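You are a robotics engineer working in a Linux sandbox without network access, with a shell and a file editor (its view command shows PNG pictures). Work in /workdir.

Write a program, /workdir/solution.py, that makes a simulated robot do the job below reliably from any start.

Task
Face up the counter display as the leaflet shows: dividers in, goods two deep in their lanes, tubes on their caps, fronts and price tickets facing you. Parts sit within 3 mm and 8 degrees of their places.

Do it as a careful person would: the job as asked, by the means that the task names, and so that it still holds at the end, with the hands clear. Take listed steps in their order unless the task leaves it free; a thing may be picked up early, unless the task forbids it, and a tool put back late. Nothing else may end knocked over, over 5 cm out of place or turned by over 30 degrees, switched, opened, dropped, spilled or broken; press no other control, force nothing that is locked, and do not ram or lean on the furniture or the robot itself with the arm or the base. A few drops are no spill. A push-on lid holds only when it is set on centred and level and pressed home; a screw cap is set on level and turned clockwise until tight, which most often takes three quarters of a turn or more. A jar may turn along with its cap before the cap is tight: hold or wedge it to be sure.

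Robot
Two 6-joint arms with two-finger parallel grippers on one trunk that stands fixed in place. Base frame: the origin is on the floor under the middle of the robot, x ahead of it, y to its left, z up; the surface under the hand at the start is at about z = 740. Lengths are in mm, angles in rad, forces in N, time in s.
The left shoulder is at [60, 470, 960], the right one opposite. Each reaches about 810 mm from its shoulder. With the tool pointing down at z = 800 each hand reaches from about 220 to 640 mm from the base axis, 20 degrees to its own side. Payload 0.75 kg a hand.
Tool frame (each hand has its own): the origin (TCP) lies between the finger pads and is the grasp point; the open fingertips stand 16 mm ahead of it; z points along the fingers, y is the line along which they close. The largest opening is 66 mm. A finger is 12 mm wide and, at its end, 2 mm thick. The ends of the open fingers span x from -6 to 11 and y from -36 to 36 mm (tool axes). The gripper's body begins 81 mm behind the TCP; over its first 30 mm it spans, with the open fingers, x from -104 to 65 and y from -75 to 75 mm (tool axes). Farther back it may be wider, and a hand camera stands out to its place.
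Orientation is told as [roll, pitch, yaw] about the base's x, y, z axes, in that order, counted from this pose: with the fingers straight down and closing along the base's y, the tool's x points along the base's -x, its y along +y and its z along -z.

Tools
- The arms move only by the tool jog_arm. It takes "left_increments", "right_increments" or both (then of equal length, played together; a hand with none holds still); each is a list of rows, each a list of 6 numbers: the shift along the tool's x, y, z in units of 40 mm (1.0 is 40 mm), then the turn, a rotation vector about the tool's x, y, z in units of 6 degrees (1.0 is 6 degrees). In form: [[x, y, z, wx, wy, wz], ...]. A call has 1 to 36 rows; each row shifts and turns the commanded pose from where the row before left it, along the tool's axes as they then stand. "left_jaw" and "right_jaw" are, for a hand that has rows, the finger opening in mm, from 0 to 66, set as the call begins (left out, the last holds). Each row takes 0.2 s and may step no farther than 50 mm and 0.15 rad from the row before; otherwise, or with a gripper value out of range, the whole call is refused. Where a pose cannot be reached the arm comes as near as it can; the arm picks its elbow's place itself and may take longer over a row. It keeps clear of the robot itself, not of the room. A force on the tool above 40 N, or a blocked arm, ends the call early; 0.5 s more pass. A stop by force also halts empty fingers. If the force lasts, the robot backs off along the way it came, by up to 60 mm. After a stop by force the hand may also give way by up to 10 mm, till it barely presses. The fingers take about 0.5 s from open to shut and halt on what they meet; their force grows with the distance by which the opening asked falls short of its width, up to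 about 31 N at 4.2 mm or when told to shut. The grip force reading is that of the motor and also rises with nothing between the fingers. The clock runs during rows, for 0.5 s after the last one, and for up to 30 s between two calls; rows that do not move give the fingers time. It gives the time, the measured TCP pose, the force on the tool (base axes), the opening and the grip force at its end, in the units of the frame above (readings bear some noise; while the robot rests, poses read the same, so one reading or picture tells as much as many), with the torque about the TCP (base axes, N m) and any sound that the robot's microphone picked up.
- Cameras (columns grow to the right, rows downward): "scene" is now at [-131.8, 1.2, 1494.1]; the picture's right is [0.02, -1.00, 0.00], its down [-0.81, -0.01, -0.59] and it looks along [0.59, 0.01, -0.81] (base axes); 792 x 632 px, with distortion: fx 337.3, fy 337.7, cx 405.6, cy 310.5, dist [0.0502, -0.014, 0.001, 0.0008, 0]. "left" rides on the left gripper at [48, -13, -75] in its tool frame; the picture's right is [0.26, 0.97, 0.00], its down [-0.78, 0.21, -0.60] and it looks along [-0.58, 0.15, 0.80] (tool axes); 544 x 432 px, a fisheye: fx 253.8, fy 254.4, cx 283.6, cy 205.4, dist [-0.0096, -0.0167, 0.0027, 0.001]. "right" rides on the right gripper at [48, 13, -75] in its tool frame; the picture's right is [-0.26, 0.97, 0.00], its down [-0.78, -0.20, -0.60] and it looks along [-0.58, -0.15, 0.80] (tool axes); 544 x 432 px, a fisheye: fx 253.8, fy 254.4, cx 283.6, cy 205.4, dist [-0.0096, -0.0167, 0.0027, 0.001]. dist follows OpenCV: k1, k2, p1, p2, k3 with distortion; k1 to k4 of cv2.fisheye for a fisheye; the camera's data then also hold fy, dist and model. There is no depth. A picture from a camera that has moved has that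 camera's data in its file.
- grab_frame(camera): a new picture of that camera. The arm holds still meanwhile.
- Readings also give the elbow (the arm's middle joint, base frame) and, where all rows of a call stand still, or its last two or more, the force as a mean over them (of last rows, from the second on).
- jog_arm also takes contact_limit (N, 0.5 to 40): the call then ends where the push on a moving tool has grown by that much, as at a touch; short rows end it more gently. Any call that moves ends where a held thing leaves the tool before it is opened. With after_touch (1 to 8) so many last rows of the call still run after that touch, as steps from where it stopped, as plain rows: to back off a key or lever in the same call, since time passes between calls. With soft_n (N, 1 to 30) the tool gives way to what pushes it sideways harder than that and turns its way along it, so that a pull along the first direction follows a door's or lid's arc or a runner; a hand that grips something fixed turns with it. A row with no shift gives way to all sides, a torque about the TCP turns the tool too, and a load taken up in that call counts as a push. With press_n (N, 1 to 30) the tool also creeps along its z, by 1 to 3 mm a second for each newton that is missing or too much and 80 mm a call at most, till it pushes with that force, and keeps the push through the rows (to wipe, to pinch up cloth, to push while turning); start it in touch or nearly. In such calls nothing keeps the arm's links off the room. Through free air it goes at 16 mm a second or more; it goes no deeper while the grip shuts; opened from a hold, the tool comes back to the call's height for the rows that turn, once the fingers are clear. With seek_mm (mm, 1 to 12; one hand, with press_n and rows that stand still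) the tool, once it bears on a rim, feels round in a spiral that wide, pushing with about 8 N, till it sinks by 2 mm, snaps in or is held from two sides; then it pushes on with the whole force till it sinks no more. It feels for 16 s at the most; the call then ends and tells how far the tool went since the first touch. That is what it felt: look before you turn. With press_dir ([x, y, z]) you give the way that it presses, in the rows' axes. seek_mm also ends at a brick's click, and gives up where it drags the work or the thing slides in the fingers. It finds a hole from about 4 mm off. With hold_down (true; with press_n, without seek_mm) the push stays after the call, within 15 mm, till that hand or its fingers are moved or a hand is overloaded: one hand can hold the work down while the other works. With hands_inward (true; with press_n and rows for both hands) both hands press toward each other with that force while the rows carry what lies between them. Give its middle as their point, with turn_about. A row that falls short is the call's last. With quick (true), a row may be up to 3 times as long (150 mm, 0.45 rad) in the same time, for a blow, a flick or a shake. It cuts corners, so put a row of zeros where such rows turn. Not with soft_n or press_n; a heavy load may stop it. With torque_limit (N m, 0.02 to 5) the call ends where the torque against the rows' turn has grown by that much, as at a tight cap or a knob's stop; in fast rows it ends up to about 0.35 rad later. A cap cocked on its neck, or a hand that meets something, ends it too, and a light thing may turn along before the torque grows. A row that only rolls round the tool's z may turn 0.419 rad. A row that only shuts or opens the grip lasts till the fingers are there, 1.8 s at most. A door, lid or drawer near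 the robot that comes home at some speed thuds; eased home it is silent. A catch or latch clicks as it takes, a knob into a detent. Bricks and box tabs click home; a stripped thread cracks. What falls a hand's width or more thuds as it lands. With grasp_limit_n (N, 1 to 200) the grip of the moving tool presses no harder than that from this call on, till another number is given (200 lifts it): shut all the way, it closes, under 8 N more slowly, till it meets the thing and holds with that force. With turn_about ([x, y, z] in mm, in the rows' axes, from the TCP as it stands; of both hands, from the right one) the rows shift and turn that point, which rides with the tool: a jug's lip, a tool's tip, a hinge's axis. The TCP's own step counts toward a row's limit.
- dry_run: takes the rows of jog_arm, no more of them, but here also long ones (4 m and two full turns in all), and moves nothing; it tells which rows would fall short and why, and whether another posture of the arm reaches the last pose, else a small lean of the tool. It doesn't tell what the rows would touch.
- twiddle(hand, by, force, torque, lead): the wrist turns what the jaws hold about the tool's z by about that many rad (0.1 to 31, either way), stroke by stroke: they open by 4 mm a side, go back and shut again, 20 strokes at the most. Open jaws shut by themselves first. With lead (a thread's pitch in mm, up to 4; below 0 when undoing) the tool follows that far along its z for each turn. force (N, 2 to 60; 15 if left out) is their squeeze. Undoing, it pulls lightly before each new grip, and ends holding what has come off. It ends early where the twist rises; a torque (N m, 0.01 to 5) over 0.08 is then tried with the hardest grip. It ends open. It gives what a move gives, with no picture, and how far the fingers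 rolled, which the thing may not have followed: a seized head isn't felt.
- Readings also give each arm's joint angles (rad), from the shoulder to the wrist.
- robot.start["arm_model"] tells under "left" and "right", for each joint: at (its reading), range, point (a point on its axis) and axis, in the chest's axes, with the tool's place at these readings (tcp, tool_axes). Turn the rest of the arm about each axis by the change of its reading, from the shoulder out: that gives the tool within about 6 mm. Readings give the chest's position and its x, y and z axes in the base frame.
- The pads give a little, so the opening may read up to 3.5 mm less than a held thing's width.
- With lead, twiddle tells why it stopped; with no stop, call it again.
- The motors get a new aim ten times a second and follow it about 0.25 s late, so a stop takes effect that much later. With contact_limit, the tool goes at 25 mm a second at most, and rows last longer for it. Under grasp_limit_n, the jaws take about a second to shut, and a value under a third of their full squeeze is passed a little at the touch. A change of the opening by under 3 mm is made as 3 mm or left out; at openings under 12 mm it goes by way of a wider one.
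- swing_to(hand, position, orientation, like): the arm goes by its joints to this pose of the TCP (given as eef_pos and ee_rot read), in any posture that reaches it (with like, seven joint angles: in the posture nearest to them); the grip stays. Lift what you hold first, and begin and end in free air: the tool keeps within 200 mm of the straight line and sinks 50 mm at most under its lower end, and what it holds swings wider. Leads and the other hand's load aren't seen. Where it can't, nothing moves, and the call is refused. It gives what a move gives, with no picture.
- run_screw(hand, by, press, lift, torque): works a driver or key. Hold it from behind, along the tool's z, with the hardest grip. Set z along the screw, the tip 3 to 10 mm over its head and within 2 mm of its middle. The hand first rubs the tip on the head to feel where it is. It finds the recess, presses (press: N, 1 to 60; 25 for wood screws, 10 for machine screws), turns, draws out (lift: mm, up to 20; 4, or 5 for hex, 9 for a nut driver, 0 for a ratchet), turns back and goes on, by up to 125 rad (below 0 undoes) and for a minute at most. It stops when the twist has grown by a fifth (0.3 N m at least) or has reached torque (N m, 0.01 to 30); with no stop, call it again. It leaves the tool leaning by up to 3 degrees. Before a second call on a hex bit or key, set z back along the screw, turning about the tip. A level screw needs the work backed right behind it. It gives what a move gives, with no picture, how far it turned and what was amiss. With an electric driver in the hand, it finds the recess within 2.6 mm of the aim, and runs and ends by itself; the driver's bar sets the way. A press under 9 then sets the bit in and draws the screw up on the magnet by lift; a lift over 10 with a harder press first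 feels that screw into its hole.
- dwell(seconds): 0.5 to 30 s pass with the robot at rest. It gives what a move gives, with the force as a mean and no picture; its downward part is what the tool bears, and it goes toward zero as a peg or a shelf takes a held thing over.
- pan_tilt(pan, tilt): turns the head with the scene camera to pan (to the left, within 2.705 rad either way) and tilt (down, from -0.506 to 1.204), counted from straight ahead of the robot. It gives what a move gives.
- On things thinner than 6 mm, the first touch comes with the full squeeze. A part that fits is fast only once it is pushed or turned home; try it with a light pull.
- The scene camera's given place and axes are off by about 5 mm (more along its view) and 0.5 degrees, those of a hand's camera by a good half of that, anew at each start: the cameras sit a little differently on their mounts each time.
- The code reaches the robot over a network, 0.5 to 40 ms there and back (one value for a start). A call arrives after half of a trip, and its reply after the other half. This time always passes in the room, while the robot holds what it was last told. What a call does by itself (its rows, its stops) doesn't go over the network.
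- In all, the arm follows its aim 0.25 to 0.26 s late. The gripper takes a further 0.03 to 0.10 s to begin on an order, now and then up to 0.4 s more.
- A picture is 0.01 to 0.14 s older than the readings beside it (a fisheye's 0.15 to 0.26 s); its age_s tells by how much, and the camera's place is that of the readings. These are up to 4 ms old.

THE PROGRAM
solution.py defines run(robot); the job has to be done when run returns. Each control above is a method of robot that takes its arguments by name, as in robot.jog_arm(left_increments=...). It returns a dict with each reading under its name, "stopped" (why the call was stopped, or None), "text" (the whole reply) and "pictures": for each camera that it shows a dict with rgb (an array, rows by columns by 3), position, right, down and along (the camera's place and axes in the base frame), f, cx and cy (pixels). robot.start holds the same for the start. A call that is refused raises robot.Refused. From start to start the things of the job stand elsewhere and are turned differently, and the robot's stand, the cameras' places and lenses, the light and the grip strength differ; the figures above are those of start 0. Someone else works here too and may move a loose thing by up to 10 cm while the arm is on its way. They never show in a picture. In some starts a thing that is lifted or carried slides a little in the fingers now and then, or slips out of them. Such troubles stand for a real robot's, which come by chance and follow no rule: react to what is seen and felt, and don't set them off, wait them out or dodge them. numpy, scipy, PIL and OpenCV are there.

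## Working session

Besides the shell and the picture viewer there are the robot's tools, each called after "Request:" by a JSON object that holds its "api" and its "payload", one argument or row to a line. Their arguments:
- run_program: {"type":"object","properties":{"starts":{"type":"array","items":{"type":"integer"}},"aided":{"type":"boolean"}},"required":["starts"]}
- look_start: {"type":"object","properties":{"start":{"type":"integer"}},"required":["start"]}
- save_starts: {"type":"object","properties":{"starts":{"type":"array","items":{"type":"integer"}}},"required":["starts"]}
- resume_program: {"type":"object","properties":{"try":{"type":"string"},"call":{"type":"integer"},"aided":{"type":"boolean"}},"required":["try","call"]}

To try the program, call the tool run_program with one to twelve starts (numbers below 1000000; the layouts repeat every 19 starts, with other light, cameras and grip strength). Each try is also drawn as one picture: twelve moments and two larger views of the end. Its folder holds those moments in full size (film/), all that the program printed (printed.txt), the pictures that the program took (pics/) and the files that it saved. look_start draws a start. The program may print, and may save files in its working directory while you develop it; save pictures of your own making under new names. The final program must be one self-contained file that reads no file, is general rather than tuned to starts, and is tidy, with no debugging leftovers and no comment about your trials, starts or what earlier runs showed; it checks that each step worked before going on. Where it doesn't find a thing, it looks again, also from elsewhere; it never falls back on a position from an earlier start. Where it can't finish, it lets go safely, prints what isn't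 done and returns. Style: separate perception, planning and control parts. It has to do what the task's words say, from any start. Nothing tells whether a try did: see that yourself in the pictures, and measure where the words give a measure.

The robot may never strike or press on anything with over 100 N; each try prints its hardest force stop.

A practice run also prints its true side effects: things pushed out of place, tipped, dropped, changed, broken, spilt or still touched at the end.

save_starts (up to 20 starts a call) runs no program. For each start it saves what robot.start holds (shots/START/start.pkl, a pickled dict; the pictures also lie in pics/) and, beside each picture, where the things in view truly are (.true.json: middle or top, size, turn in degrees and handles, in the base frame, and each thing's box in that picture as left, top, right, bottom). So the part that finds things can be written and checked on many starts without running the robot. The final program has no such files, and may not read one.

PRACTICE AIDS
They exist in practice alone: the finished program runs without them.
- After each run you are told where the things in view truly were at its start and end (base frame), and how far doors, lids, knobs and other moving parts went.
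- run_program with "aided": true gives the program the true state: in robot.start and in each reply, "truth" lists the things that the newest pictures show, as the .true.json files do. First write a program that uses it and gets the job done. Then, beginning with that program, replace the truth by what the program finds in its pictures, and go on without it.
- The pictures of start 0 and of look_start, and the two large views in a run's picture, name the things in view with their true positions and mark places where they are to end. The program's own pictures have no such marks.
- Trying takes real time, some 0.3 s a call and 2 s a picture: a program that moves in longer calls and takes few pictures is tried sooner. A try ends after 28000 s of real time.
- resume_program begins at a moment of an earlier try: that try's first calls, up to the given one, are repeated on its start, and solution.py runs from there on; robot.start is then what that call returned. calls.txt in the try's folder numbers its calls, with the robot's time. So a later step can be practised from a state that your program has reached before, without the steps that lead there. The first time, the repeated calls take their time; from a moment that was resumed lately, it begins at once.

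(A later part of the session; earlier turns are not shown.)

```bash
cd /workdir && cat src/e_paths.py src/f_plans.py
```

```text
# ======================================================================
# Planning: paths
# ======================================================================

@dataclass
class Mover:
    """An arm, its finger gap and what it holds, among obstacles."""
    arm: Kinematics
    bodies: list
    gap: float = WIDE_OPEN
    load: Cloud = None
    in_hand: np.ndarray = None

    def clearance(self, q, limit=30.0):
        """The least room that arm, hand and load have in each of a stack of postures, up to a limit."""
        elbow, wrist, tool, _ = self.arm.links(np.atleast_2d(q))
        shoulder = self.arm.shoulder
        balls = np.stack([shoulder + (elbow - shoulder) * t for t in (0.4, 0.6, 0.8, 1)]
                         + [elbow + (wrist - elbow) * t for t in (0.15, 0.3, 0.45, 0.6, 0.75, 0.88, 1)]
                         + [wrist + 40 * tool[:, :3, 2]], 1)
        least = np.full(len(tool), float(limit))
        for body in self.bodies:
            hull = body.shape.hull
            local = transform(inverse(body.pose), balls)
            at, ball = np.nonzero(np.linalg.norm(local - hull.centre, axis=-1) < hull.radius + ARM_RADII + limit)
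            if len(at):
                np.minimum.at(least, at, hull.distance(local[at, ball]) - ARM_RADII[ball])
        parts = [(hand_cloud(self.arm.hand, round(self.gap)), tool)]
        if self.load is not None:
            parts.append((self.load, tool @ self.in_hand))
        for cloud, poses in parts:
            least = np.minimum(least, cloud.clearance(poses, self.bodies + [ROBOT_BASE], limit))
            apart = np.linalg.norm(transform(poses, cloud.centres)[:, :, None] - balls[:, None, :6], axis=-1)
            least = np.minimum(least, (apart - cloud.radii[:, None] - ARM_RADII[:6]).min((1, 2)) + 15)
        return least

    def tilt(self, q):
        return tilt_of(self.arm.tool(q) @ self.in_hand) if self.load is not None else np.zeros(len(q))

    def passable(self, a, b, room, tilt):
        """Whether the straight way between two postures keeps so much room; less will do near its ends."""
        count = 3 + int(np.abs(b - a) @ [35, 35, 25, 12, 18, 9])
        part = np.linspace(0, 1, count)
        way = a + part[:, None] * (b - a)
        if self.tilt(way).max() > tilt:
            return False
        ends = self.clearance(way[[0, -1]], room) - 2
        needed = np.minimum(room - 2, np.minimum(ends[0] + 40 * part, ends[1] + 40 * (1 - part)))
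        return all(np.all(self.clearance(way[k::4], room) >= needed[k::4]) for k in (2, 0, 1, 3) if k < count)

    def roomiest(self, q, tools):
        """Of some tool poses, the one to which a short straight line leads with good room; None if there is none."""
        options = []
        for tool in tools:
            line = self.arm.line(q, tool)
            if line is not None:
                room = self.clearance(line)
                options.append((min(room.min(), 9) + room.mean() / 4 - 3 * np.abs(line[-1] - q).max(), tool))
        return max(options, key=lambda option: option[0], default=(0, None))[1]

    def waypoints(self, a, b, count, rng):
        """Random postures above the table with the tool turned much as at either end."""
        ends = self.arm.tool(np.array([a, b]))
        mix = rng.random((count, 1))
        places = ends[0, :3, 3] * mix + ends[1, :3, 3] * (1 - mix) + rng.normal(0, 1, (count, 3)) * [90, 90, 0]
        places[:, 2] = rng.uniform(ends[:, 2, 3].min(), 1220, count)
        scale = rng.choice([0.2, 0.8, 2.0], count)
        turns = turn_z(rng.normal(0, scale)) @ turn_y(rng.normal(0, 0.15, count)) @ turn_x(rng.normal(0, 0.15, count))
        q = self.arm.solve(pose(turns @ ends[rng.integers(2, size=count), :3, :3], places)).reshape(-1, 6)
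        raised = np.array([a, b])[rng.integers(2, size=count // 5)]
        raised[:, 1:3] += rng.normal((-0.3, 0.1), 0.2, (len(raised), 2))
        q = np.vstack([q, raised])
        return q[self.arm.slack(q) > 0.03]

    def route(self, a, b, rng):
        """Postures to pass on the way from a to b, ending with b; None if none is found."""
        level = self.tilt(np.array([a, b])).max()
        for count, room, tilt in ((0, 28, 0.4), (100, 28, 0.4), (250, 22, 0.7), (400, 14, 1.2)):
            nodes = np.array([a, b])
            if count:
                more = self.waypoints(a, b, count, rng)
                nodes = np.vstack([nodes, more[(self.clearance(more, room) >= room) & (self.tilt(more) < level + tilt)]])
            cost = np.linalg.norm((nodes[:, None] - nodes) * JOINT_WEIGHT, axis=-1)
            cost, passed = cost + 0.15 * cost ** 2 + 0.3, set()
            for _ in range(1 + count // 2):
                total, before = dijkstra(cost, indices=0, return_predecessors=True)
                if np.isinf(total[1]):
                    break
                chain = [1]
                while chain[0]:
                    chain.insert(0, before[chain[0]])
                for i, j in zip(chain, chain[1:]):
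                    if (i, j) not in passed and not self.passable(nodes[i], nodes[j], room, level + tilt):
                        cost[i, j] = cost[j, i] = np.inf
                        break
                    passed.add((i, j))
                else:
                    return nodes[chain[1:]]
        return None


# ======================================================================
# Planning: which hand takes what, how, and by way of which spots
# ======================================================================

MODELS = tuple(Kinematics(hand) for hand in SIDES)
MARGIN = np.array([0.1, 0.05, 0.17, 0.1, 0.1, 0.1])
STANDOFF, HOP_COST, ORDER_WEIGHT = 90.0, 5.0, 2.5
LIFTS = (30.0, 56.0, 112.0)
TWISTS = np.array([-50, -35, -18, 18, 35, 50]) * DEG
SURE_TWIST = 20 * DEG
TICKET_LEANS = np.array([12, 15, 18, 21, 24]) * DEG
TICKET_BITE = 3.5
GRIP, OUTSIDE, ABOVE, GATE = 0, 4, 6, 8
SIGHT_LINES = 4000
ANY_THING = Shape([block(TABLE_X, TABLE_Y, (0, 205))])


def stations(tools, lift):
    """Tool poses on the empty hand's way from a grasp (up to OUTSIDE) and on the loaded hand's (up to GATE)."""
    back = np.array([0, 12, 28, 55, STANDOFF, 0, 0, 25, 50])[:, None]
    up = np.array([0, 0, 0, 0, 0, 0.5, 1, 1, 1])[:, None] * lift
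    return shifted(tools[..., None, :, :], up * UP - back * tools[..., None, :3, 2])


def reach(tools, caution=1.0):
    """Postures for rows of tool poses, by arm and wrist bend, and the strain of each row."""
    q = np.swapaxes(np.stack([model.solve(tools) for model in MODELS]), -2, -3)
    room = np.minimum(q - JOINT_LOW, JOINT_HIGH - q).min(-2) / MARGIN
    room[..., 4] = np.minimum(room[..., 4], np.abs(q[..., 4]).min(-1) / 0.25)
    easy = (room.min(-1) > caution) & (np.ptp(q, axis=-2).max(-1) < 1.5 - 0.3 * caution)
    return q, np.where(easy, np.sum(np.maximum(room, 1) ** -2.0, -1), np.inf)


@dataclass
class Visit:
    """A hand's visit to a pose of a thing: the postures at its stations, and how the thing is lifted and twisted."""
    arm: Kinematics
    pose: np.ndarray
    lift: float
    twist: float
    postures: np.ndarray


class Access:
    """The cheapest known visits to take or leave a thing somewhere, by arm, grasp and wrist bend.

    Visits that are much like a shunned one cost more.
    """

    def __init__(self, kind, shunned=()):
        self.kind, self.shunned = kind, shunned
        self.costs = np.full((2, len(kind.grasps), 2), np.inf)
        self.visits = np.empty(self.costs.shape, object)

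    @property
    def least(self):
        return self.costs.min()

    @property
    def best(self):
        return self.visits.flat[np.argmin(self.costs)]

    def add(self, at, lift, bodies, twist=0.0, extra=0.0, caution=1.0):
        """Try all grasps on the thing at a pose, and keep the visits that are cheaper than those known."""
        kind, at_turned = self.kind, at @ standing(0, 0, 0, twist)
        if kind.cloud.clearance(at[None], [body for body in bodies if isinstance(body, Thing)], 5)[0] < -6:
            return self
        tried = np.flatnonzero([grasp.steers or not twist for grasp in kind.grasps])
        q, costs = reach(stations(at_turned @ kind.tools[tried], lift), caution)
        costs += extra + np.array([kind.grasps[i].cost / 2 for i in tried])[:, None]
        for visit in self.shunned:
            arm = MODELS.index(visit.arm)
            apart = np.linalg.norm((q[arm, :, :, GRIP] - visit.postures[GRIP]) * JOINT_WEIGHT, axis=-1)
            costs[arm] += 4 * np.exp(-np.nan_to_num(apart / 0.25) ** 2)
        gaps = np.array([WIDE_OPEN if twist else kind.grasps[i].gap for i in tried])
        loose = [b for b in bodies if isinstance(b, Thing) and b.is_loose]
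        fixed = [b for b in bodies if b not in loose]
        needed = min(1.5, kind.cloud.clearance(shifted(at, 3 * UP)[None], bodies, 5)[0] - 0.7) - 2 * (1 - caution)
        for arm, gap in itertools.product(range(2), set(gaps)):
            row, bend = np.nonzero((costs[arm] < self.costs[arm, tried]) & (gaps == gap)[:, None])
            if not len(row):
                continue
            ways, grasp = q[arm, row, bend], tried[row]
            room = np.minimum(*[Mover(MODELS[arm], group, gap).clearance(ways.reshape(-1, 6), 25 + more) - more
                                for group, more in ((fixed, 0), (loose, 4 * caution))]).reshape(len(ways), -1).min(1)
            carried = MODELS[arm].tool(ways[:, OUTSIDE + 1:]) @ inverse(kind.tools[grasp, None])
            free = kind.cloud.clearance(carried.reshape(-1, 4, 4), bodies, 5).reshape(len(ways), -1).min(1) > needed
            total = costs[arm, row, bend] + np.where(free & (room > 3.5 * caution), (9.5 / np.maximum(room, 1)) ** 3, np.inf)
            for k in np.flatnonzero(total < self.costs[arm, grasp, bend]):
                index = arm, grasp[k], bend[k]
                self.costs[index], self.visits[index] = total[k], Visit(MODELS[arm], at, lift, twist, ways[k])
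        return self


@dataclass
class Hop:
    """One carry of a thing: into its place, or else to a spot on the table, with a visit to the place ahead."""
    thing: Thing
    place: Place
    grasp: Grasp
    source: Visit
    target: Visit
    cost: float
    ahead: Visit = None


class Planner:
    def __init__(self, scene, rng):
        self.scene, self.rng = scene, rng
        self.spot_tables, self.entry_costs, self.shunned = {}, {}, []

    def exit(self, thing, bodies):
        """The ways to take a thing from where it is."""
        access, local = Access(thing.kind, self.shunned), transform(inverse(self.scene.display.pose), thing.pose[:3, 3])
        steers = any(grasp.steers for grasp in thing.kind.grasps) and tilt_of(thing.pose) < 0.1
        for lift in LIFTS if DISPLAY.hull.distance(local) < 110 else LIFTS[:1]:
            access.add(thing.pose, lift, bodies, extra=(lift - LIFTS[0]) / 200)
            for twist in TWISTS if steers and access.least > 0.9 else ():
                access.add(thing.pose, lift, bodies, twist, 1 + (twist / 0.6) ** 2 + (lift - LIFTS[0]) / 200)
        return access

    def entry(self, place, bodies, kind=None, caution=1.0):
        """The ways to put a thing into its place. A ticket has to go in leaning, for the goods stand close behind."""
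        access, at = Access(kind or place.kind, self.shunned), self.scene.where(place)
        if place.kind in TICKETS:
            for lean in TICKET_LEANS:
                leaning = at @ pose(turn_y(-lean), (place.depth - TICKET_BITE) * UP)
                access.add(leaning, place.lift, bodies, extra=(lean / 0.2) ** 2, caution=caution)
        else:
            for yaw in np.arange(0, 2 * np.pi - 0.1, place.kind.period):
                access.add(at @ standing(0, 0, 0, yaw), place.lift, bodies, caution=caution)
        return access

    def spots(self, kind):
        """Upright poses all over the table, and the strain of each by arm and grasp."""
        if kind not in self.spot_tables:
            x, y, yaw = self.rng.uniform((TABLE_X[0] + 25, -560, -np.pi), (300, 560, np.pi), (5000, 3)).T
            x[::3] = self.rng.uniform(TABLE_X[0] + 25, -30, len(x[::3]))
            poses = self.scene.table.pose @ standing(x, y, 0, yaw)
            poses = poses[(np.abs(poses[:, 1, 3]) < 480) & (self.room_at(kind, poses, [self.scene.display]) > 12)][:1800]
            tools = [stations(part[:, None] @ kind.tools, LIFTS[0])[:, :, [GRIP, OUTSIDE]] for part in np.array_split(poses, 20)]
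            strain = np.concatenate([reach(part)[1].min(-1) for part in tools], 1)
            self.spot_tables[kind] = poses, np.moveaxis(strain, 0, 1) + [grasp.cost / 2 for grasp in kind.grasps]
        return self.spot_tables[kind]

    def room_at(self, kind, poses, bodies):
        """How far a thing standing at each pose would be from other bodies and from the table's edge."""
        inside = transform(inverse(self.scene.table.pose) @ poses, kind.shape.hull.points)
        edge = np.minimum(inside[..., 0] - TABLE_X[0], TABLE_Y[1] - np.abs(inside[..., 1])).min(1)
        return np.minimum(edge, kind.cloud.clearance(poses, [b for b in bodies if b is not self.scene.table], 70))

    def hop(self, thing, place, source, target, onward=0.0):
        """The best single carry between two accesses that does not tip the thing far on its way."""
        costs, hops = source.costs[..., None] + target.costs[:, :, None], []
        for arm, index, first, second in np.argwhere(np.isfinite(costs) & (costs < costs.min() + 6)):
            grasp, visits = source.kind.grasps[index], (source.visits[arm, index, first], target.visits[arm, index, second])
            way = np.linspace(*(visit.postures[GATE] for visit in visits), 9)
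            tilts = tilt_of(MODELS[arm].tool(way) @ inverse(grasp.pose))
            swing = (tilts.max() - tilts[[0, -1]].max()) / (0.3 if grasp.steers else 0.55)
            cost = costs[arm, index, first, second] + 0.25 * np.linalg.norm((way[-1] - way[0]) * JOINT_WEIGHT) + swing ** 2
            if swing < 2 and not (place and abs(visits[0].twist) > SURE_TWIST):
                hops.append(Hop(thing, place, grasp, *visits, cost + onward))
        return min(hops, key=lambda hop: hop.cost, default=None)

    def relay(self, thing, source, finish, bodies, allowed=None):
        """The first hop of the cheapest chain of spots. finish: the last hop's cost by arm and grasp.

        With allowed, a test of spots, the thing is only to be set aside on one that passes it.
        """
        poses, strain = self.spots(source.kind)
        room = self.room_at(thing.kind, poses, bodies)
        crowding = np.where((room > 14) & (allowed is None or allowed(poses)), (25 / np.maximum(room, 1)) ** 2, np.inf)
        poses, strain, crowding = (values[np.isfinite(crowding)] for values in (poses, strain, crowding))
        walk = np.linalg.norm(poses[:, :3, 3] - thing.pose[:3, 3], axis=1) / 400
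        start, checked = source.costs.min(-1), {}
        for _ in range(80 if len(poses) else 0):
            last = (strain + finish).min((1, 2)) + crowding
            middle = strain + last[:, None, None] + HOP_COST
            before = (strain + middle.min(0)).min((1, 2)) + crowding
            onward = np.minimum(last, before)
            if allowed is not None:
                onward = crowding + 0.5 * np.minimum(onward, 20)
            total = (strain + start).min((1, 2)) + onward + walk
            chain = [np.argmin(total)]
            if np.isinf(total[chain[0]]):
                return None
            if allowed is None and before[chain[0]] < last[chain[0]]:
                chain.append(np.argmin((middle + strain[chain[0]]).min((1, 2))))
            unchecked = [spot for spot in chain if spot not in checked]
            if unchecked:
                checked[unchecked[0]] = Access(source.kind, self.shunned).add(poses[unchecked[0]], LIFTS[0], bodies)
                strain[unchecked[0]] = np.maximum(checked[unchecked[0]].costs.min(-1) - 0.3, 0)
                continue
            hop = self.hop(thing, None, source, checked[chain[0]], onward[chain[0]] + HOP_COST)
            if hop is not None:
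                return hop
            crowding[chain[0]] = np.inf
        return None

    def outlook(self, filled, waiting):
        """The least cost of entering all waiting places, in the best order, once others are filled."""
        costs = []
        for place in waiting:
            beside = frozenset(p for p in filled if np.linalg.norm(p.local[:2, 3] - place.local[:2, 3]) < 125)
            if (place, beside) not in self.entry_costs:
                bodies = [self.scene.display, *self.scene.backdrop] + [Body(p.kind.shape, self.scene.where(p)) for p in beside]
                self.entry_costs[place, beside] = self.entry(place, bodies).costs.min(initial=40)
            costs.append(self.entry_costs[place, beside] + self.outlook(filled | {place}, waiting - {place}))
        return min(costs, default=0.0)

    def first_hops(self, jobs, ignored=()):
        """For pairs of a thing and a place, the first hop of a way that brings it there; cheapest first."""
        filled, waiting = {thing.place for thing in self.scene.things} - {None}, {place for _, place in jobs}
        hops, others = [], []
        for thing, place in jobs:
            bodies = self.scene.bodies(but=(thing, *ignored))
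            source, target = self.exit(thing, bodies), self.entry(place, bodies)
            if np.isinf(source.least + target.least):
                continue
            later = ORDER_WEIGHT * self.outlook(filled | {place}, waiting - {place}) + (ORDER_WEIGHT - 1) * target.least
            hops += filter(None, [self.hop(thing, place, source, target, later)])
            if thing.kind not in TICKETS:
                others.append((source.least + target.least + later, thing, source, target, later, bodies))
        for least, thing, source, target, later, bodies in sorted(others, key=lambda job: job[0]):
            if least + HOP_COST + 2 < min((hop.cost for hop in hops), default=np.inf):
                hop = self.relay(thing, source, target.costs.min(-1) + later, bodies)
                hops += [replace(hop, ahead=target.best)] if hop else []
        return sorted(hops, key=lambda hop: hop.cost)

    def aside(self, thing, keep_off):
        """A hop that sets a thing down in the open, well away from some points."""
        bodies = self.scene.bodies(but=[thing])
        place = next(p for p in PLACES[::-1] if p.kind is thing.kind)

        def allowed(poses):
            x, y, _ = transform(inverse(self.scene.display.pose), poses[:, :3, 3]).T
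            apart = np.linalg.norm(poses[:, None, :2, 3] - keep_off[:, :2], axis=-1).min(1)
            return (apart > 150) & ((x < 0) | (np.abs(y) > 300))
        return self.relay(thing, self.exit(thing, bodies), self.entry(place, [self.scene.display]).costs.min(-1), bodies, allowed)

    def clearing_hop(self, wanted):
        """A hop that sets aside a loose thing which is in the way of a wanted hop, or of the one after it."""
        visits = [visit for visit in (wanted.source, wanted.target, wanted.ahead) if visit]
        room = {thing: min(Mover(visit.arm, [thing]).clearance(visit.postures).min() for visit in visits)
                for thing in self.scene.things if thing.is_loose and thing is not wanted.thing}
        blockers = sorted((thing for thing in room if room[thing] < 13), key=room.get)
        links = [visit.arm.links(visit.postures) for visit in visits]
        swept = np.vstack([np.linspace(wrists, tools[:, :3, 3], 5).reshape(-1, 3) for _, wrists, tools, _ in links])
        hop = next(filter(None, (self.aside(thing, swept) for thing in blockers)), None)
        return hop and replace(hop, cost=wanted.cost + len(blockers) * (HOP_COST + 1))

    def shut_in(self):
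        """The loose goods that would be hard to take once the rows are filled."""
        scene = self.scene
        bare = [scene.display, scene.table, *scene.backdrop]
        rows = [Body(place.kind.shape, scene.where(place)) for place in PLACES if place.kind in GOODS]
        near = [thing for thing in scene.things if thing.is_loose and thing.kind in GOODS
                and np.linalg.norm(transform(inverse(scene.display.pose), thing.pose[:3, 3]) - (200, 0, 0)) < 290]
        return [thing for thing in near if self.exit(thing, bare + rows).least > self.exit(thing, bare).least + 4]

    def next_hop(self, jobs):
        """The best next move toward the jobs; None if nothing can be done."""
        hops = self.first_hops(jobs)
        best = hops[0].cost if hops else np.inf
        if jobs[0][1].step == 2:
            for thing in self.shut_in():
                own = [hop for hop in hops if hop.thing is thing]
                hop = own[0] if own and own[0].cost < best + HOP_COST else self.aside(thing, thing.pose[None, :3, 3])
                if hop is not None:
                    return hop
        filled = {thing.place for thing in self.scene.things} - {None}
        if best > ORDER_WEIGHT * self.outlook(filled, {place for _, place in jobs}) + HOP_COST + 3:
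            for wanted in self.first_hops(jobs, [thing for thing in self.scene.things if thing.is_loose])[:3]:
                if wanted.cost + HOP_COST + 1 < min((hop.cost for hop in hops), default=np.inf):
                    hops += filter(None, [self.clearing_hop(wanted)])
        return min(hops, key=lambda hop: hop.cost, default=None)

    def onward(self, hop, q):
        """How a hop goes on from a posture, with the thing as it really sits in the fingers: as planned, or else to any spot.

        A ticket does not stand by itself.
        """
        thing, bodies = hop.thing, self.scene.bodies(but=[hop.thing])
        kind = replace(thing.kind, grasps=[replace(hop.grasp, pose=inverse(thing.local))])
        source, here = Access(kind), (MODELS.index(hop.source.arm), 0, int(q[4] < 0))
        source.costs[here], source.visits[here] = 0, replace(hop.source, postures=np.tile(q, (GATE + 1, 1)))
        if hop.place:
            target = self.entry(hop.place, bodies, kind, 0.5)
        else:
            target = Access(kind).add(hop.target.pose, hop.target.lift, bodies, caution=0.5)
        planned = self.hop(thing, hop.place, source, target)
        if planned or thing.kind in TICKETS:
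            return planned
        return self.relay(thing, source, np.zeros((2, 1)), bodies, lambda poses: np.ones(len(poses), bool))

    def viewpoints(self, sense, point, around, tilt, far):
        """Postures from which a hand's camera sees a point along some of the lines of sight given by angles and length."""
        sight = turn_z(around) @ turn_y(np.pi - tilt) @ turn_z(self.rng.uniform(-np.pi, np.pi, SIGHT_LINES))
        cameras = pose(sight @ turn_x(self.rng.uniform(-0.35, 0.05, SIGHT_LINES)), point - far[:, None] * sight[..., 2])
        q = sense.model.solve(cameras @ inverse(sense.mount))
        q = q[(sense.model.slack(q) > 0.12) & (np.abs(q[..., 4]) > 0.3)]
        return q, (sense.model.tool(q) @ sense.mount)[:, :3, 3]

    def first_free(self, sense, postures, others=()):
        """The first of some postures that keeps well clear of the scene, and above all things while any is still about."""
        scene = self.scene
        about = any(thing.missing or thing.is_loose for thing in scene.things)
        mover = Mover(sense.model, [*scene.bodies(), *others] + about * [Body(ANY_THING, scene.table.pose)])
        for part in np.array_split(postures, 1 + len(postures) // 100):
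            free = part[mover.clearance(part, 30) >= 30] if len(part) else part
            if len(free):
                return free[0]
        return None

    def vantage(self, sense, point, distance=280.0, azimuth=None):
        """A posture close to its present one from which a hand's camera sees a point."""
        draw = partial(self.rng.uniform, size=SIGHT_LINES)
        around = draw(-np.pi, np.pi) if azimuth is None else azimuth + draw(-0.4, 0.4)
        q, eyes = self.viewpoints(sense, point, around, draw(0 if azimuth is None else 0.55, 0.95), draw(0.75, 1.7) * distance)
        cost = np.linalg.norm((q - sense.q) * JOINT_WEIGHT, axis=-1) + 2 * np.abs(np.linalg.norm(eyes - point, axis=1) / distance - 1)
        return self.first_free(sense, q[np.argsort(cost)])

    def lookout(self, sense, holder, thing, visit):
        """A posture from which the idle hand's camera sees much of a thing as it is put down, across the holding fingers."""
        draw, point = partial(self.rng.uniform, size=SIGHT_LINES), transform(visit.pose, thing.shape.centre)
        q, eyes = self.viewpoints(sense, point, draw(-np.pi, np.pi), draw(0.5, 1.35), draw(0.5, 1) * sense.range)
        arms = [holder.bodies(posture) for posture in visit.postures[[GRIP, OUTSIDE, ABOVE, GATE]]]
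        points, normals, _, _ = thing.shape.swatches
        blinds, far, shown = self.scene.present(but=[thing]) + arms[0], np.linalg.norm(eyes - point, axis=1), np.zeros(len(q))
        for start, normal in zip(transform(visit.pose, points[:60]), normals[:60] @ visit.pose[:3, :3].T):
            rays = unit(eyes - start)
            depths = [b.shape.hull.cast(transform(inverse(b.pose), start), rays @ b.pose[:3, :3])[0] for b in blinds]
            shown += (np.min(depths, 0) > far) * np.maximum(rays @ normal, 0) / 60
        worth = shown / far * (0.3 + np.abs(unit(eyes - point) @ visit.arm.tool(visit.postures[GRIP])[:3, 1]))
        order = np.argsort(0.15 * np.linalg.norm((q - sense.q) * JOINT_WEIGHT, axis=-1) - np.log(worth + 1e-9))
        return self.first_free(sense, q[order[shown[order] > 0.04]], sum(arms, []))
```

```bash
cd /workdir && cat runs/021_start30/printed.txt | head -20; grep -n -i -B3 -A3 "no free way" runs/021_start30/spy.txt | head -60; cat dev/spy.py; cat dev/bx.sh; cat dev/rec.py
```

```text
Trying anew, for the right arm finds no free way.
Trying anew, for the right arm finds no free way.
The display is faced up.
END calls 1074 hops 30 t 2451 real 2503 cpu 479
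423-  #804 l d 0.7/0.1 [D91 *ot93] err 0.3 -1.0 -0.1 yaw 1.2 tilt 0/0.0 at 206.8 -346.8 -0.1 0.8s
424-  #806 r d 0.6/0.1 [D77 *ot68] err 0.3 -1.3 -0.1 yaw 1.1 tilt 0/0.0 at 206.8 -347.2 -0.1 0.2s
425-  #807 l d 0.3/0.0 [D93 *ot82] err 0.4 -1.3 -0.1 yaw 1.1 tilt 0/0.0 at 206.9 -347.2 -0.1 0.8s
426:  TROUBLE #808 the right arm finds no free way
427:Trying anew, for the right arm finds no free way.
428-HOP #808 t=1845 orange tube        [ 614. -401.] -> spot             ( -74 -110   -3) r h 92 tilt 62 az 105 lift 30 tw 0 lean 0 cost 10.0
429:  TROUBLE #812 the right arm finds no free way
430:Trying anew, for the right arm finds no free way.
431-HOP #812 t=1867 orange tube        [ 614. -401.] -> spot             ( -74 -110   -3) r h191 tilt 25 az  90 lift 30 tw 0 lean 0 cost 10.8
432-  #816 s d 0.0/0.0 [D93 *ot92]  0.3s
433-  #817 r d 0.7/0.2 [*ot47] err 0.5 -1.3 -0.1 yaw 1.0 tilt 0/0.0 at 207.0 -347.1 -0.1 0.7s


import time, traceback, builtins
SPY = open('spy.txt', 'w')
MOST_CALLS = 1700
class Budget(BaseException): pass
def print(*a, loud=False):
    builtins.print(*a, file=SPY, flush=True)
    if loud or not str(a[0]).startswith(('  ', 'HOP')): builtins.print(*[str(x)[:700 if 'CRASH' in a else 150] for x in a])
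def fm(v, k=1): return ' '.join('%.1f' % (x * k) for x in v)
def last(robot): return next((e['reply'] for e in robot.log[::-1] if 't' in e.get('reply', {})), robot.start)
def short(b): return ''.join(w[0] for w in b.kind.name.split()) if isinstance(b, Thing) else 'D'
def describe(sc, hop):
    g = hop.grasp.pose; z = g[:3, 2]; goal = inverse(sc.display.pose) @ hop.target.pose
    return '%-18s %s -> %-16s (%4.0f %4.0f %4.0f) %s h%3.0f tilt %2.0f az %3.0f lift %.0f tw %.0f lean %.0f cost %.1f' % (hop.thing.kind.name, np.round(hop.thing.pose[:2, 3]), hop.place.name if hop.place else 'spot', *goal[:2, 3], yaw_of(goal) / DEG, hop.source.arm.hand[0], g[2, 3], np.arccos(-z[2]) / DEG, np.arctan2(-g[0, 1], g[1, 1]) / DEG % 180, hop.source.lift, hop.source.twist / DEG, tilt_of(goal) / DEG, hop.cost)
def truth_of(robot, scene, thing):
    """true foot (display frame), yaw, tilt"""
    if 'truth' not in robot.start: return None
    b = [t for t in robot.start['truth'] if t['name'] == 'blue price ticket'][0]['centre']; origin = np.array([b[0], 50 * round((b[1] - 42.5) / 50), 740])
    truth = next((e['reply']['truth'] for e in robot.log[::-1] if e['name'] == 'grab_frame' and 'truth' in e.get('reply', {})), [])
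    mine = transform(inverse(scene.display.pose), thing.centre); tr = [t for t in truth if t['name'] == thing.kind.name]
    if not tr: return None
    t = min(tr, key=lambda t: np.linalg.norm(t['centre'] - origin - mine)); yaw = (t['yaw'] + 90) * DEG
    return t['centre'] - origin + 1.4 * thing.kind.round * np.array([np.cos(yaw), np.sin(yaw), 0]), yaw, t['tilt']
def truth_error(robot, scene, thing):
    t = truth_of(robot, scene, thing)
    if t is None: return ''
    local = inverse(scene.display.pose) @ thing.pose
    return 'err %s yaw %.1f tilt %s/%.1f' % (fm(transform(local, thing.shape.centre) - t[0]), wrap(yaw_of(local) - t[1], thing.kind.period) / DEG, t[2], tilt_of(thing.pose) / DEG)
def placed_text(robot, scene, thing):
    off = inverse(scene.where(thing.place)) @ thing.pose; t = truth_of(robot, scene, thing)
    text = 'believed %s %.0f/%.0f' % (fm(off[:3, 3]), wrap(yaw_of(off), thing.kind.period) / DEG, tilt_of(off) / DEG)
    if t: text += ' true %s %.0f/%s' % (fm(t[0] - transform(thing.place.local, thing.shape.centre)), wrap(t[1], thing.kind.period) / DEG, t[2])
    return text
def spy(robot, job):
    rig, scene = job.rig, job.scene; look = rig.finder.look; state = dict(focus=None, troubles=0, hops=0)
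    def watched(sense, view, *a, **k):
        if len(robot.log) > MOST_CALLS: raise Budget
        t0 = time.time(); before = sense.body.pose; was = [(t.missing, t.centre, t.pose) for t in scene.things]; seen = look(sense, view, *a, **k); d = difference(sense.body.pose, before); f = state['focus']
        robot.note(kind='pic', hand=sense.name, camera=view.pose, gain=view.gain, tool=sense.body.pose, gap=rig.arms[sense.name].gap if sense.name in SIDES else 0, arms={a.hand: (a.q, a.gap) for a in rig.arms.values()}, display=scene.display.pose, things=[(t.kind.name, t.pose, t.missing) for t in scene.things], seen={scene.things.index(b) if b in scene.things else -1: v for b, v in seen.items()})
        extra = ''
        if f is not None and sense.name != 'scene':
            extra = truth_error(robot, scene, f) + ' at %s' % fm((inverse(scene.display.pose) @ f.pose)[:3, 3])
            if f.carrier is not None:
                g = state['grasp']; e = difference(f.local, inverse(g.pose)); extra += ' in hand %s|%s' % (fm(transform(f.local, g.pose[:3, 3])), fm(e[3:], 1 / DEG))
        for t, (m, c, p) in zip(scene.things, was):
            if not m and np.linalg.norm(difference(p, t.pose)[3:]) > .5: extra += ' [%s TURN %.0f]' % (short(t), np.linalg.norm(difference(p, t.pose)[3:]) / DEG)
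            if t.missing != m and (len(robot.log) > 30 or t.missing): extra += ' [%s %s]' % (short(t), 'LOST' if t.missing else 'found')
            elif not m and np.linalg.norm(t.centre - c) > 5: extra += ' [%s JUMP %.0f]' % (short(t), np.linalg.norm(t.centre - c))
        print('  #%d %s d %.1f/%.1f [%s] %s %.1fs' % (len(robot.log), sense.name[0], np.linalg.norm(d[:3]), np.linalg.norm(d[3:]) / DEG, ' '.join('%s%s%.0f' % ('*' if b is f else '', short(b), 100 * v) for b, v in seen.items() if b is f or v < .5 or b is scene.display), extra, time.time() - t0))
        return seen
    rig.finder.look = watched
    run, pick, touch, check = Carry.run, Carry.pick, Carry.touch_down, Job.check
    def my_run(c):
        state.update(focus=c.thing, grasp=c.hop.grasp, hops=state['hops'] + 1)
        print('HOP #%d t=%.0f' % (len(robot.log), last(robot)['t']), describe(scene, c.hop)); robot.note(kind='hop', text=describe(scene, c.hop))
        try: run(c)
        except Trouble as e:
            print('  TROUBLE #%d' % len(robot.log), e); state['troubles'] += 1
            if state['troubles'] > 10: raise Budget
            raise
        finally: state['focus'] = None
        if c.thing.place: print('  PLACED', placed_text(robot, scene, c.thing))
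        elif c.hop.place: print('  DIVERTED')
    def my_pick(c):
        pick(c); print('  holds: gap %.1f (width %.1f) grip %.1f' % (c.arm.gap, c.hop.grasp.width, last(robot)[c.arm.hand + '_grasp_force']))
    def my_touch(c):
        n, p = len(robot.log), c.pressure(); touch(c); print('  touch: pressure %.1f -> %.1f in %d, height %.1f off %s' % (p, c.pressure(), len(robot.log) - n, c.height(), fm(c.thing.pose[:2, 3] - c.goal.pose[:2, 3])))
    post = rig.post_watcher
    def my_post(arm, thing, visit):
        t0 = time.time(); w = post(arm, thing, visit)
        if w is None: print('  NO WATCHER')
        else:
            e = (w.body.pose @ w.mount)[:3, 3] - transform(visit.pose, thing.shape.centre)
            print('  watcher far %.0f az %.0f elev %.0f across %.2f' % (np.linalg.norm(e), np.arctan2(-e[1], -e[0]) / DEG, np.arcsin(unit(e)[2]) / DEG, abs(unit(e) @ visit.arm.tool(visit.postures[GRIP])[:3, 1])))
        return w
    rig.post_watcher = my_post
    def my_check(j, step):
        ok = check(j, step); print('  CHECK step', step, ok)
        for t in sorted([t for t in scene.things if t.place and (t.place.step == step or step == 4)], key=lambda t: PLACES.index(t.place)): print('   ', t.place.name, placed_text(robot, scene, t))
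        return ok
    Carry.run, Carry.pick, Carry.touch_down, Job.check = my_run, my_pick, my_touch, my_check
    return state
_run, _init = run, Job.__init__
def run(robot):
    robot = Recorder(robot); t0 = time.time(); states = []
    def init(job, r): _init(job, r); states.append(spy(robot, job))
    Job.__init__ = init
    try: _run(robot)
    except Budget: print('BUDGET')
    except Exception: print('CRASH', traceback.format_exc()[-700:])
    finally:
        print('END calls %d hops %d t %.0f real %.0f cpu %.0f' % (len(robot.log), states[0]['hops'], last(robot)['t'], time.time() - t0, time.process_time())); robot.save()
#!/bin/bash
cd /workdir; cat src/*.py dev/rec.py "${@/#/dev/}" > solution.py


class Recorder:
    def __init__(self, robot):
        self._r, self.log, self.start, self.Refused = robot, [], robot.start, robot.Refused
        self.notes = []
    def __getattr__(self, name):
        f = getattr(self._r, name)
        def call(**kw):
            e = dict(name=name, kw=kw); self.log.append(e)
            try: e['reply'] = f(**kw)
            except self.Refused as x:
                e['refused'] = str(x); print('REFUSED', name, x); raise
            if e['reply'].get('stopped'): print('STOPPED', len(self.log), name, e['reply']['stopped'])
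            return e['reply']
        return call
    def note(self, **kw):
        self.notes.append(dict(call=len(self.log), **kw))
    def save(self):
        import pickle
        pickle.dump(dict(start=self.start, log=self.log, notes=self.notes), open('log.pkl', 'wb'))
np.set_printoptions(precision=2, suppress=True, linewidth=170)
```

```bash
cd /workdir && cat src/g_arm.py src/b_models.py
```

```text
# ======================================================================
# Control: one arm
# ======================================================================

SAG_PER_TORQUE = np.array([0.0, 2.85, 1.55, 11.0, 5.0, 0.0]) * 1e-3
SAG_PER_LOAD = np.array([0.0, 10.0, 8.0, 10.0, 10.0, 0.0]) * 1e-3
PLAY = np.array([3.0, 8.5, 6.0, 3.8, 3.8, 3.6]) * 1e-3
PLAY_PER_TORQUE = np.array([0.0, 1.4, 0.7, 0.0, 0.0, 0.0]) * 1e-3
SCATTER = np.array([0.7, 1.6, 1.8, 1.2, 1.5, 1.2]) * 1e-3
JOINT_SETS = np.array(list(itertools.product((0.0, 1.0), repeat=6))[1:])
MISS_WEIGHT = np.array([1.0, 1.0, 0.3, 22.0, 22.0, 40.0])
SHOULDER = np.eye(6)[1]
LEAST_BEND = 0.068
MOST_STRAIN = 22.0


class Trouble(Exception):
    """A step did not work as planned."""


class FellShort(Trouble):
    """An arm came to rest before the end of its rows, without having met anything."""


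class Slipped(Trouble):
    """What a hand held has left its grip."""


def off_straight(last, aims):
    """The aims, changed so that the wrist keeps off its straight posture or steps across it in one row."""
    def bent(aim, angle):
        return np.r_[aim[:4], np.copysign(max(abs(angle), LEAST_BEND), angle), aim[5]]

    for aim in aims:
        if aim[4] * last[4] < 0:
            middle = last + (aim - last) * last[4] / (last[4] - aim[4])
            yield from (bent(middle, np.copysign(0, end[4])) for end in (last, aim))
        last = bent(aim, aim[4])
        yield last


class Arm:
    """Moves one arm through true postures, leading its motors by their errors, sag and friction."""

    def __init__(self, robot, sense):
        self.robot, self.sense = robot, sense
        self.hand, self.model = sense.name, sense.model
        self.drift, self.aim = np.zeros(6), None
        self.read(robot.start)

    @property
    def q(self):
        return self.sense.q

    @property
    def pose(self):
        return self.sense.body.pose

    def read(self, reply):
        turned = Rotation.from_euler("xyz", reply[f"{self.hand}_ee_rot"]).as_matrix()
        self.reading = pose(turned @ TOOL_DOWN, reply[f"{self.hand}_eef_pos"])
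        self.gap = float(reply[f"{self.hand}_finger_gap"])
        q = np.delete(np.array(reply[f"{self.hand}_joint angles"], float), 2)
        weight = np.array([1, 1, 1, 120, 120, 120])[:, None]
        slope = self.model.jacobian(q) * weight
        miss = difference(self.reading, self.model.tool(q)) * weight[:, 0]
        self.sense.motors = q + np.linalg.solve(slope.T @ slope + 3000 * np.eye(6), slope.T @ miss)
        self.sense.body.shape = hand_shape(round(self.gap))
        self.sense.update()
        if reply.get("stopped"):
            self.aim = None
            raise (Slipped if "left the tool" in reply["stopped"] else Trouble)(f"the {self.hand} arm was stopped: {reply['stopped']}")
        if "out of reach" in reply["text"]:
            self.aim = None
            raise FellShort(f"the {self.hand} arm did not get there")

    def sag(self, q):
        """How far the joints rest beyond their aim in the middle of their play."""
        own, loaded = self.model.torques(q), self.model.torques(q, self.sense.payload)
        return SAG_PER_TORQUE * own + SAG_PER_LOAD * (loaded - own) + self.drift

    def play(self, q):
        """How far an aim may stray either way before friction lets the joint follow."""
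        return PLAY + PLAY_PER_TORQUE * np.abs(self.model.torques(q, self.sense.payload))

    def rest(self):
        """The present aim; after a stop it is set anew where the motors are."""
        if self.aim is None:
            with suppress(Trouble):
                self.swing(self.sense.motors - self.sag(self.sense.motors))
        return self.sense.motors if self.aim is None else self.aim

    def strain(self):
        """How far the tool is held above the height at which its aim would leave it in free air."""
        motors = self.sense.motors
        return (self.model.tool(motors) - self.model.tool(self.rest() + self.sag(motors)))[2, 3]

    def jog(self, aims, **options):
        """Send motor aims as rows of tool increments, and give the arm time to settle."""
        rows, self.aim = [], self.rest()
        for aim in off_straight(self.aim, aims + 2 * aims[-1:]):
            for count in itertools.count(1):
                poses = self.model.tool(np.linspace(self.aim, aim, count + 1))
                steps = inverse(poses[:-1]) @ poses[1:]
                steps = np.c_[steps[:, :3, 3], turn_vector(steps[:, :3, :3])]
                if np.all(np.linalg.norm(steps.reshape(-1, 2, 3), axis=2) < (48, 0.145)):
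                    break
            rows += (steps / np.repeat([40, 6 * DEG], 3)).tolist()
            self.aim = aim
        for first in range(0, len(rows), 36):
            self.read(self.robot.jog_arm(**{f"{self.hand}_increments": rows[first:first + 36]}, **options))

    def swing(self, aim):
        goal = self.model.tool(aim)
        try:
            reply = self.robot.swing_to(
                hand=self.hand, position=goal[:3, 3].tolist(), like=np.insert(aim, 2, 0).tolist(),
                orientation=Rotation.from_matrix(goal[:3, :3] @ TOOL_DOWN).as_euler("xyz").tolist())
        except self.robot.Refused as refusal:
            raise Trouble(f"the {self.hand} arm cannot go there: {refusal}") from None
        self.aim = aim
        self.read(reply)

    def follow(self, postures):
        """Pass through postures, one a row, and rest in the middle of the joints' play."""
        rest = self.rest()
        offset = rest - self.sense.motors + self.sag(self.sense.motors)
        start, aims, way = self.sense.motors, [], np.zeros(6)
        last = start.copy()
        for q in map(self.sense.motors_for, postures):
            moves = np.abs(q - last) > 8e-4
            way[moves], last[moves] = np.sign(q - last)[moves], q[moves]
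            middle = q - self.sag(q) + offset * np.exp(-np.linalg.norm(q - start) / 0.06)
            if not aims:
                aims.append(rest + way * self.play(q))
            aims.append(middle + way * self.play(q))
        self.jog(aims + [aims[-1], middle])
        return np.abs(way) * (self.sense.motors - q)

    def slide(self, *poses, step=8.0):
        """Move the tool along straight lines through poses."""
        path = [self.q]
        for goal in poses:
            line = self.model.line(path[-1], goal, step)
            if line is None:
                raise Trouble(f"the {self.hand} arm cannot follow a straight line there")
            path += list(line)
        self.follow(path[1:])

    def travel(self, postures):
        """Go straight from posture to posture."""
        for goal in postures:
            start = self.q
            tools = self.model.tool(np.linspace(start, goal, 20))
            steps = inverse(tools[:-1]) @ tools[1:]
            count = 2 + int(max(np.linalg.norm(steps[:, :3, 3], axis=1).sum() / 35,
                                np.linalg.norm(turn_vector(steps[:, :3, :3]), axis=1).sum() / 0.11,
                                np.abs(goal - start).max() / 0.15))
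            part = np.arange(1, count + 1) / count
            miss = self.follow(start + (part - np.sin(2 * np.pi * part) / 20)[:, None] * (goal - start))
            self.drift += 0.08 * np.clip(miss, -0.02, 0.02)

    def miss(self, goal, point, height=0.0):
        """How far a point of the tool is from where the goal pose has it, and what each joint does to that.

        With a height, the point is to hover that high, such that the shoulder alone would lower it there.
        """
        at = transform(self.pose, point)
        slope = self.model.jacobian(self.q, at)
        miss, mix = np.r_[transform(goal, point) - at, difference(goal, self.pose)[3:]], np.eye(6)
        if height:
            mix[:, 2] = -slope[:, 1] / slope[2, 1]
            mix[2, 2] = 1
        mix *= MISS_WEIGHT[:, None]
        return mix @ miss + height * MISS_WEIGHT * np.eye(6)[2], mix @ slope

    def trim(self, goal, point, within, height=0.0, tries=8):
        """Edge toward a goal, each time with the few joints that promise to end nearest."""
        for _ in range(tries):
            miss, slope = self.miss(goal, point, height)
            if np.linalg.norm(miss) < within:
                break
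            slopes = slope * JOINT_SETS[:, None, :]
            steps = np.linalg.solve(np.swapaxes(slopes, 1, 2) @ slopes + 300 * np.eye(6), (miss @ slopes)[..., None])[..., 0]
            left = np.sum((steps @ slope.T - miss) ** 2, 1) + np.sum((slopes * SCATTER) ** 2, (1, 2))
            step = 0.85 * steps[np.argmin(left)]
            middle = self.rest() + step
            self.jog([middle + 0.85 * np.sign(step) * self.play(self.q)] * 2 + [middle])
            if self.strain() > MOST_STRAIN:
                self.aim = None
                raise Trouble(f"the {self.hand} hand is held up by something")

    def lower(self, distance, point):
        """Lower a point of the tool, or raise it, with the shoulder alone."""
        step = -distance / self.model.jacobian(self.q, transform(self.pose, point))[2, 1] * SHOULDER
        start, lead = self.rest(), np.sign(step) * self.play(self.q)
        self.jog(list(np.linspace(start, start + step, 2 + int(abs(distance) / 3)) + lead) + [start + step + lead, start + step])

    def set_jaw(self, gap):
        self.jog([self.rest()] * 2, **{f"{self.hand}_jaw": float(gap)})

    def open(self, gap=WIDE_OPEN):
        if self.gap < gap - 2:
            self.set_jaw(gap)


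# ======================================================================
# Models: the robot
# ======================================================================

TABLE_Z = 740.0
IMAGE_CIRCLE = 274
WALL_COLOUR = np.array([150.0, 152.0, 148.0])
TABLE_COLOUR = (205, 195, 178)
BLACK = (62, 62, 60)
WIDE_OPEN = 66.0
SIDES = {"left": -1.0, "right": 1.0}


def finger_solids(gap):
    tip = [(7.9, 0, 16), (-1.8, 0, 16), (7.9, 1.9, 16), (-1.8, 1.9, 16),
           (19.6, 5.5, -39.5), (19.7, 23.9, -39.5), (-26.9, 6.6, -57), (-26.9, 24, -57)]
    knuckle = [(x, y, z) for y in (6.5, 27) for x, z in
               [(19, -37), (27, -41), (31, -49), (30, -56), (24, -62), (-22, -60), (-22, -52)]]
    carriage = corners((-22.5, 22), (7, 27), (-73, -57))
    return [Solid((np.array(points) + [0, gap / 2, 0]) * [1, side, 1], BLACK, points is tip)
            for side in (1, -1) for points in (tip, knuckle, carriage)]


@lru_cache(None)
def hand_shape(gap):
    """What a hand's own camera sees of it, in the tool frame."""
    return Shape(finger_solids(gap) + [block((-16, 16), (-75, 75), (-99, -72), BLACK, False)])


def gripper_parts(hand):
    """The corners of all that lies behind the fingers: rail, bracket, camera and motor."""
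    return [np.vstack([corners((-17, 17), (-76, 76), (-99, -73)), corners((-36, 32), (-25, 25), (-101, -82))]),
            [(x, y, z) for y in (-24, 24) for x, z in [(-95, -91), (-113, -122), (-80, -139), (-35, -110), (-35, -132)]],
            corners((30, 66), SIDES[hand] * np.array([1, 25]), (-94, -71)), corners((-36, 22), (-20, 20), (-147, -99))]


@lru_cache(None)
def hand_cloud(hand, gap):
    """The whole gripper, in the tool frame."""
    fingers = [solid.surface(4 if solid.tracked else 9) for solid in finger_solids(gap)]
    return Cloud(np.vstack(fingers + [Solid(part).surface(11) for part in gripper_parts(hand)]))


ROBOT_BASE = Body(Shape([block(*spans, BLACK, False) for spans in [
    ((-300, 188), (-620, 620), (600, 838)), ((-220, -40), (-90, 90), (838, 1600)),
    ((-40, 135), (-545, -395), (838, 1000)), ((-40, 135), (395, 545), (838, 1000))]], motley=True), pose())

UPPER_ARM, FOREARM, WRIST_TO_TOOL = 305.9, 300.0, 199.7
ELBOW_BEND = np.arctan2(60, 300)
JOINT_LOW = np.array([-2.0, -1.6, ELBOW_BEND + 0.22, -2.95, -1.73, -2.95])
JOINT_HIGH = np.array([2.0, 1.21, 2.85, 2.95, 1.9, 2.95])
JOINT_WEIGHT = np.array([1.5, 1.5, 1.0, 0.4, 0.6, 0.35])
ARM_RADII = np.array([45, 45, 45, 45, 38, 36, 36, 38, 42, 42, 42, 36])


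class Kinematics:
    """One arm's geometry. Every method takes single joint vectors or stacks of them."""

    def __init__(self, hand):
        self.hand, self.side = hand, SIDES[hand]
        self.shoulder = np.array([60.0, -470.0 * self.side, 960.0])

    def links(self, q):
        """The elbow, the wrist, the tool pose and the six joint axes."""
        q = np.asarray(q, float)
        waist = turn_z(self.side * q[..., 0])
        elbow = self.shoulder + (waist @ turn_y(q[..., 1] + ELBOW_BEND))[..., 2] * UPPER_ARM
        forearm = waist @ turn_y(q[..., 1] + q[..., 2]) @ turn_z(self.side * q[..., 3])
        wrist = elbow + forearm[..., 2] * FOREARM
        tool = forearm @ turn_y(q[..., 4]) @ turn_z(self.side * q[..., 5])
        axes = np.stack([self.side * waist[..., 2], waist[..., 1], waist[..., 1],
                         self.side * forearm[..., 2], forearm[..., 1], self.side * tool[..., 2]], -2)
        return elbow, wrist, pose(tool, wrist + tool[..., 2] * WRIST_TO_TOOL), axes

    def tool(self, q):
        return self.links(q)[2]

    def body(self, q):
        """A rough model of the arm in one posture, up to its fingers."""
        elbow, wrist, tool, _ = self.links(q)
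        girth = 34 * np.vstack([corners(*[(-1, 1)] * 3), 1.7 * np.eye(3), -1.7 * np.eye(3)])
        joints = self.shoulder, elbow, wrist, wrist + 30 * tool[:3, 2]
        parts = [np.vstack([a + girth, b + girth]) for a, b in zip(joints, joints[1:])]
        parts += [transform(tool, part) for part in gripper_parts(self.hand)]
        return Body(Shape([Solid(points, BLACK, False) for points in parts], motley=True), pose())

    def jacobian(self, q, point=None):
        """Shift of a point on the tool, and turn of the tool, for each joint (6 x 6)."""
        elbow, wrist, tool, axes = self.links(q)
        origins = np.array([self.shoulder, self.shoulder, elbow, wrist, wrist, wrist])
        return np.vstack([np.cross(axes, (tool[:3, 3] if point is None else point) - origins).T, axes.T])

    def torques(self, q, payload=0.0):
        """What the arm's weight and a payload in kg put on each joint, in N m."""
        elbow, wrist, tool, _ = self.links(q)
        masses = [(0.8, 0.3 * self.shoulder + 0.7 * elbow, 2), (0.74, 0.43 * elbow + 0.57 * wrist, 3),
                  (0.96, wrist + 85 * tool[:3, 2], 6), (payload, tool[:3, 3], 6)]
        return sum(-9.81e-3 * kg * self.jacobian(q, at)[2] * (np.arange(6) < joints) for kg, at, joints in masses)

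    def solve(self, poses):
        """Joint angles for tool poses, one set for each way of bending the wrist; NaN beyond reach."""
        reach = poses[..., :3, 3] - poses[..., :3, 2] * WRIST_TO_TOOL - self.shoulder
        cosine = (np.sum(reach ** 2, -1) - UPPER_ARM ** 2 - FOREARM ** 2) / (2 * UPPER_ARM * FOREARM)
        bend = np.arccos(np.clip(cosine, -1, 1))
        azimuth = np.arctan2(reach[..., 1], reach[..., 0])
        lean = (np.arctan2(np.hypot(reach[..., 0], reach[..., 1]), reach[..., 2])
                - np.arctan2(FOREARM * np.sin(bend), UPPER_ARM + FOREARM * np.cos(bend)))
        w = np.swapaxes(turn_z(azimuth) @ turn_y(lean + bend), -1, -2) @ poses[..., :3, :3]
        q = np.stack([np.stack([self.side * azimuth, lean - ELBOW_BEND, bend + ELBOW_BEND,
                                self.side * np.arctan2(way * w[..., 1, 2], way * w[..., 0, 2]),
                                way * np.arccos(np.clip(w[..., 2, 2], -1, 1)),
                                self.side * np.arctan2(way * w[..., 2, 1], -way * w[..., 2, 0])], -1)
                      for way in (1, -1)], -2)
        return np.where(np.abs(cosine)[..., None, None] < 1, q, np.nan)

    @staticmethod
    def slack(q):
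        """The distance from the nearest joint limit; negative if beyond it or out of reach."""
        return np.nan_to_num(np.minimum(q - JOINT_LOW, JOINT_HIGH - q).min(-1), nan=-1.0)

    def track(self, poses, q):
        """Joint angles along a row of poses, going on from q; None if the arm cannot follow."""
        path = []
        for options in self.solve(np.asarray(poses)):
            jump = np.abs(options - q).max(1)
            if not np.min(jump) < 0.7 or self.slack(options[np.argmin(jump)]) < 0:
                return None
            q = options[np.argmin(jump)]
            path.append(q)

    def line(self, q, goal, step=8.0):
        """Joint angles along the straight way of the tool from posture q to a goal pose."""
        start = self.tool(q)
        way = difference(goal, start)
        count = 1 + int(max(np.linalg.norm(way[:3]), 200 * np.linalg.norm(way[3:])) / step)
        return self.track(between(start, goal, count), q)
```

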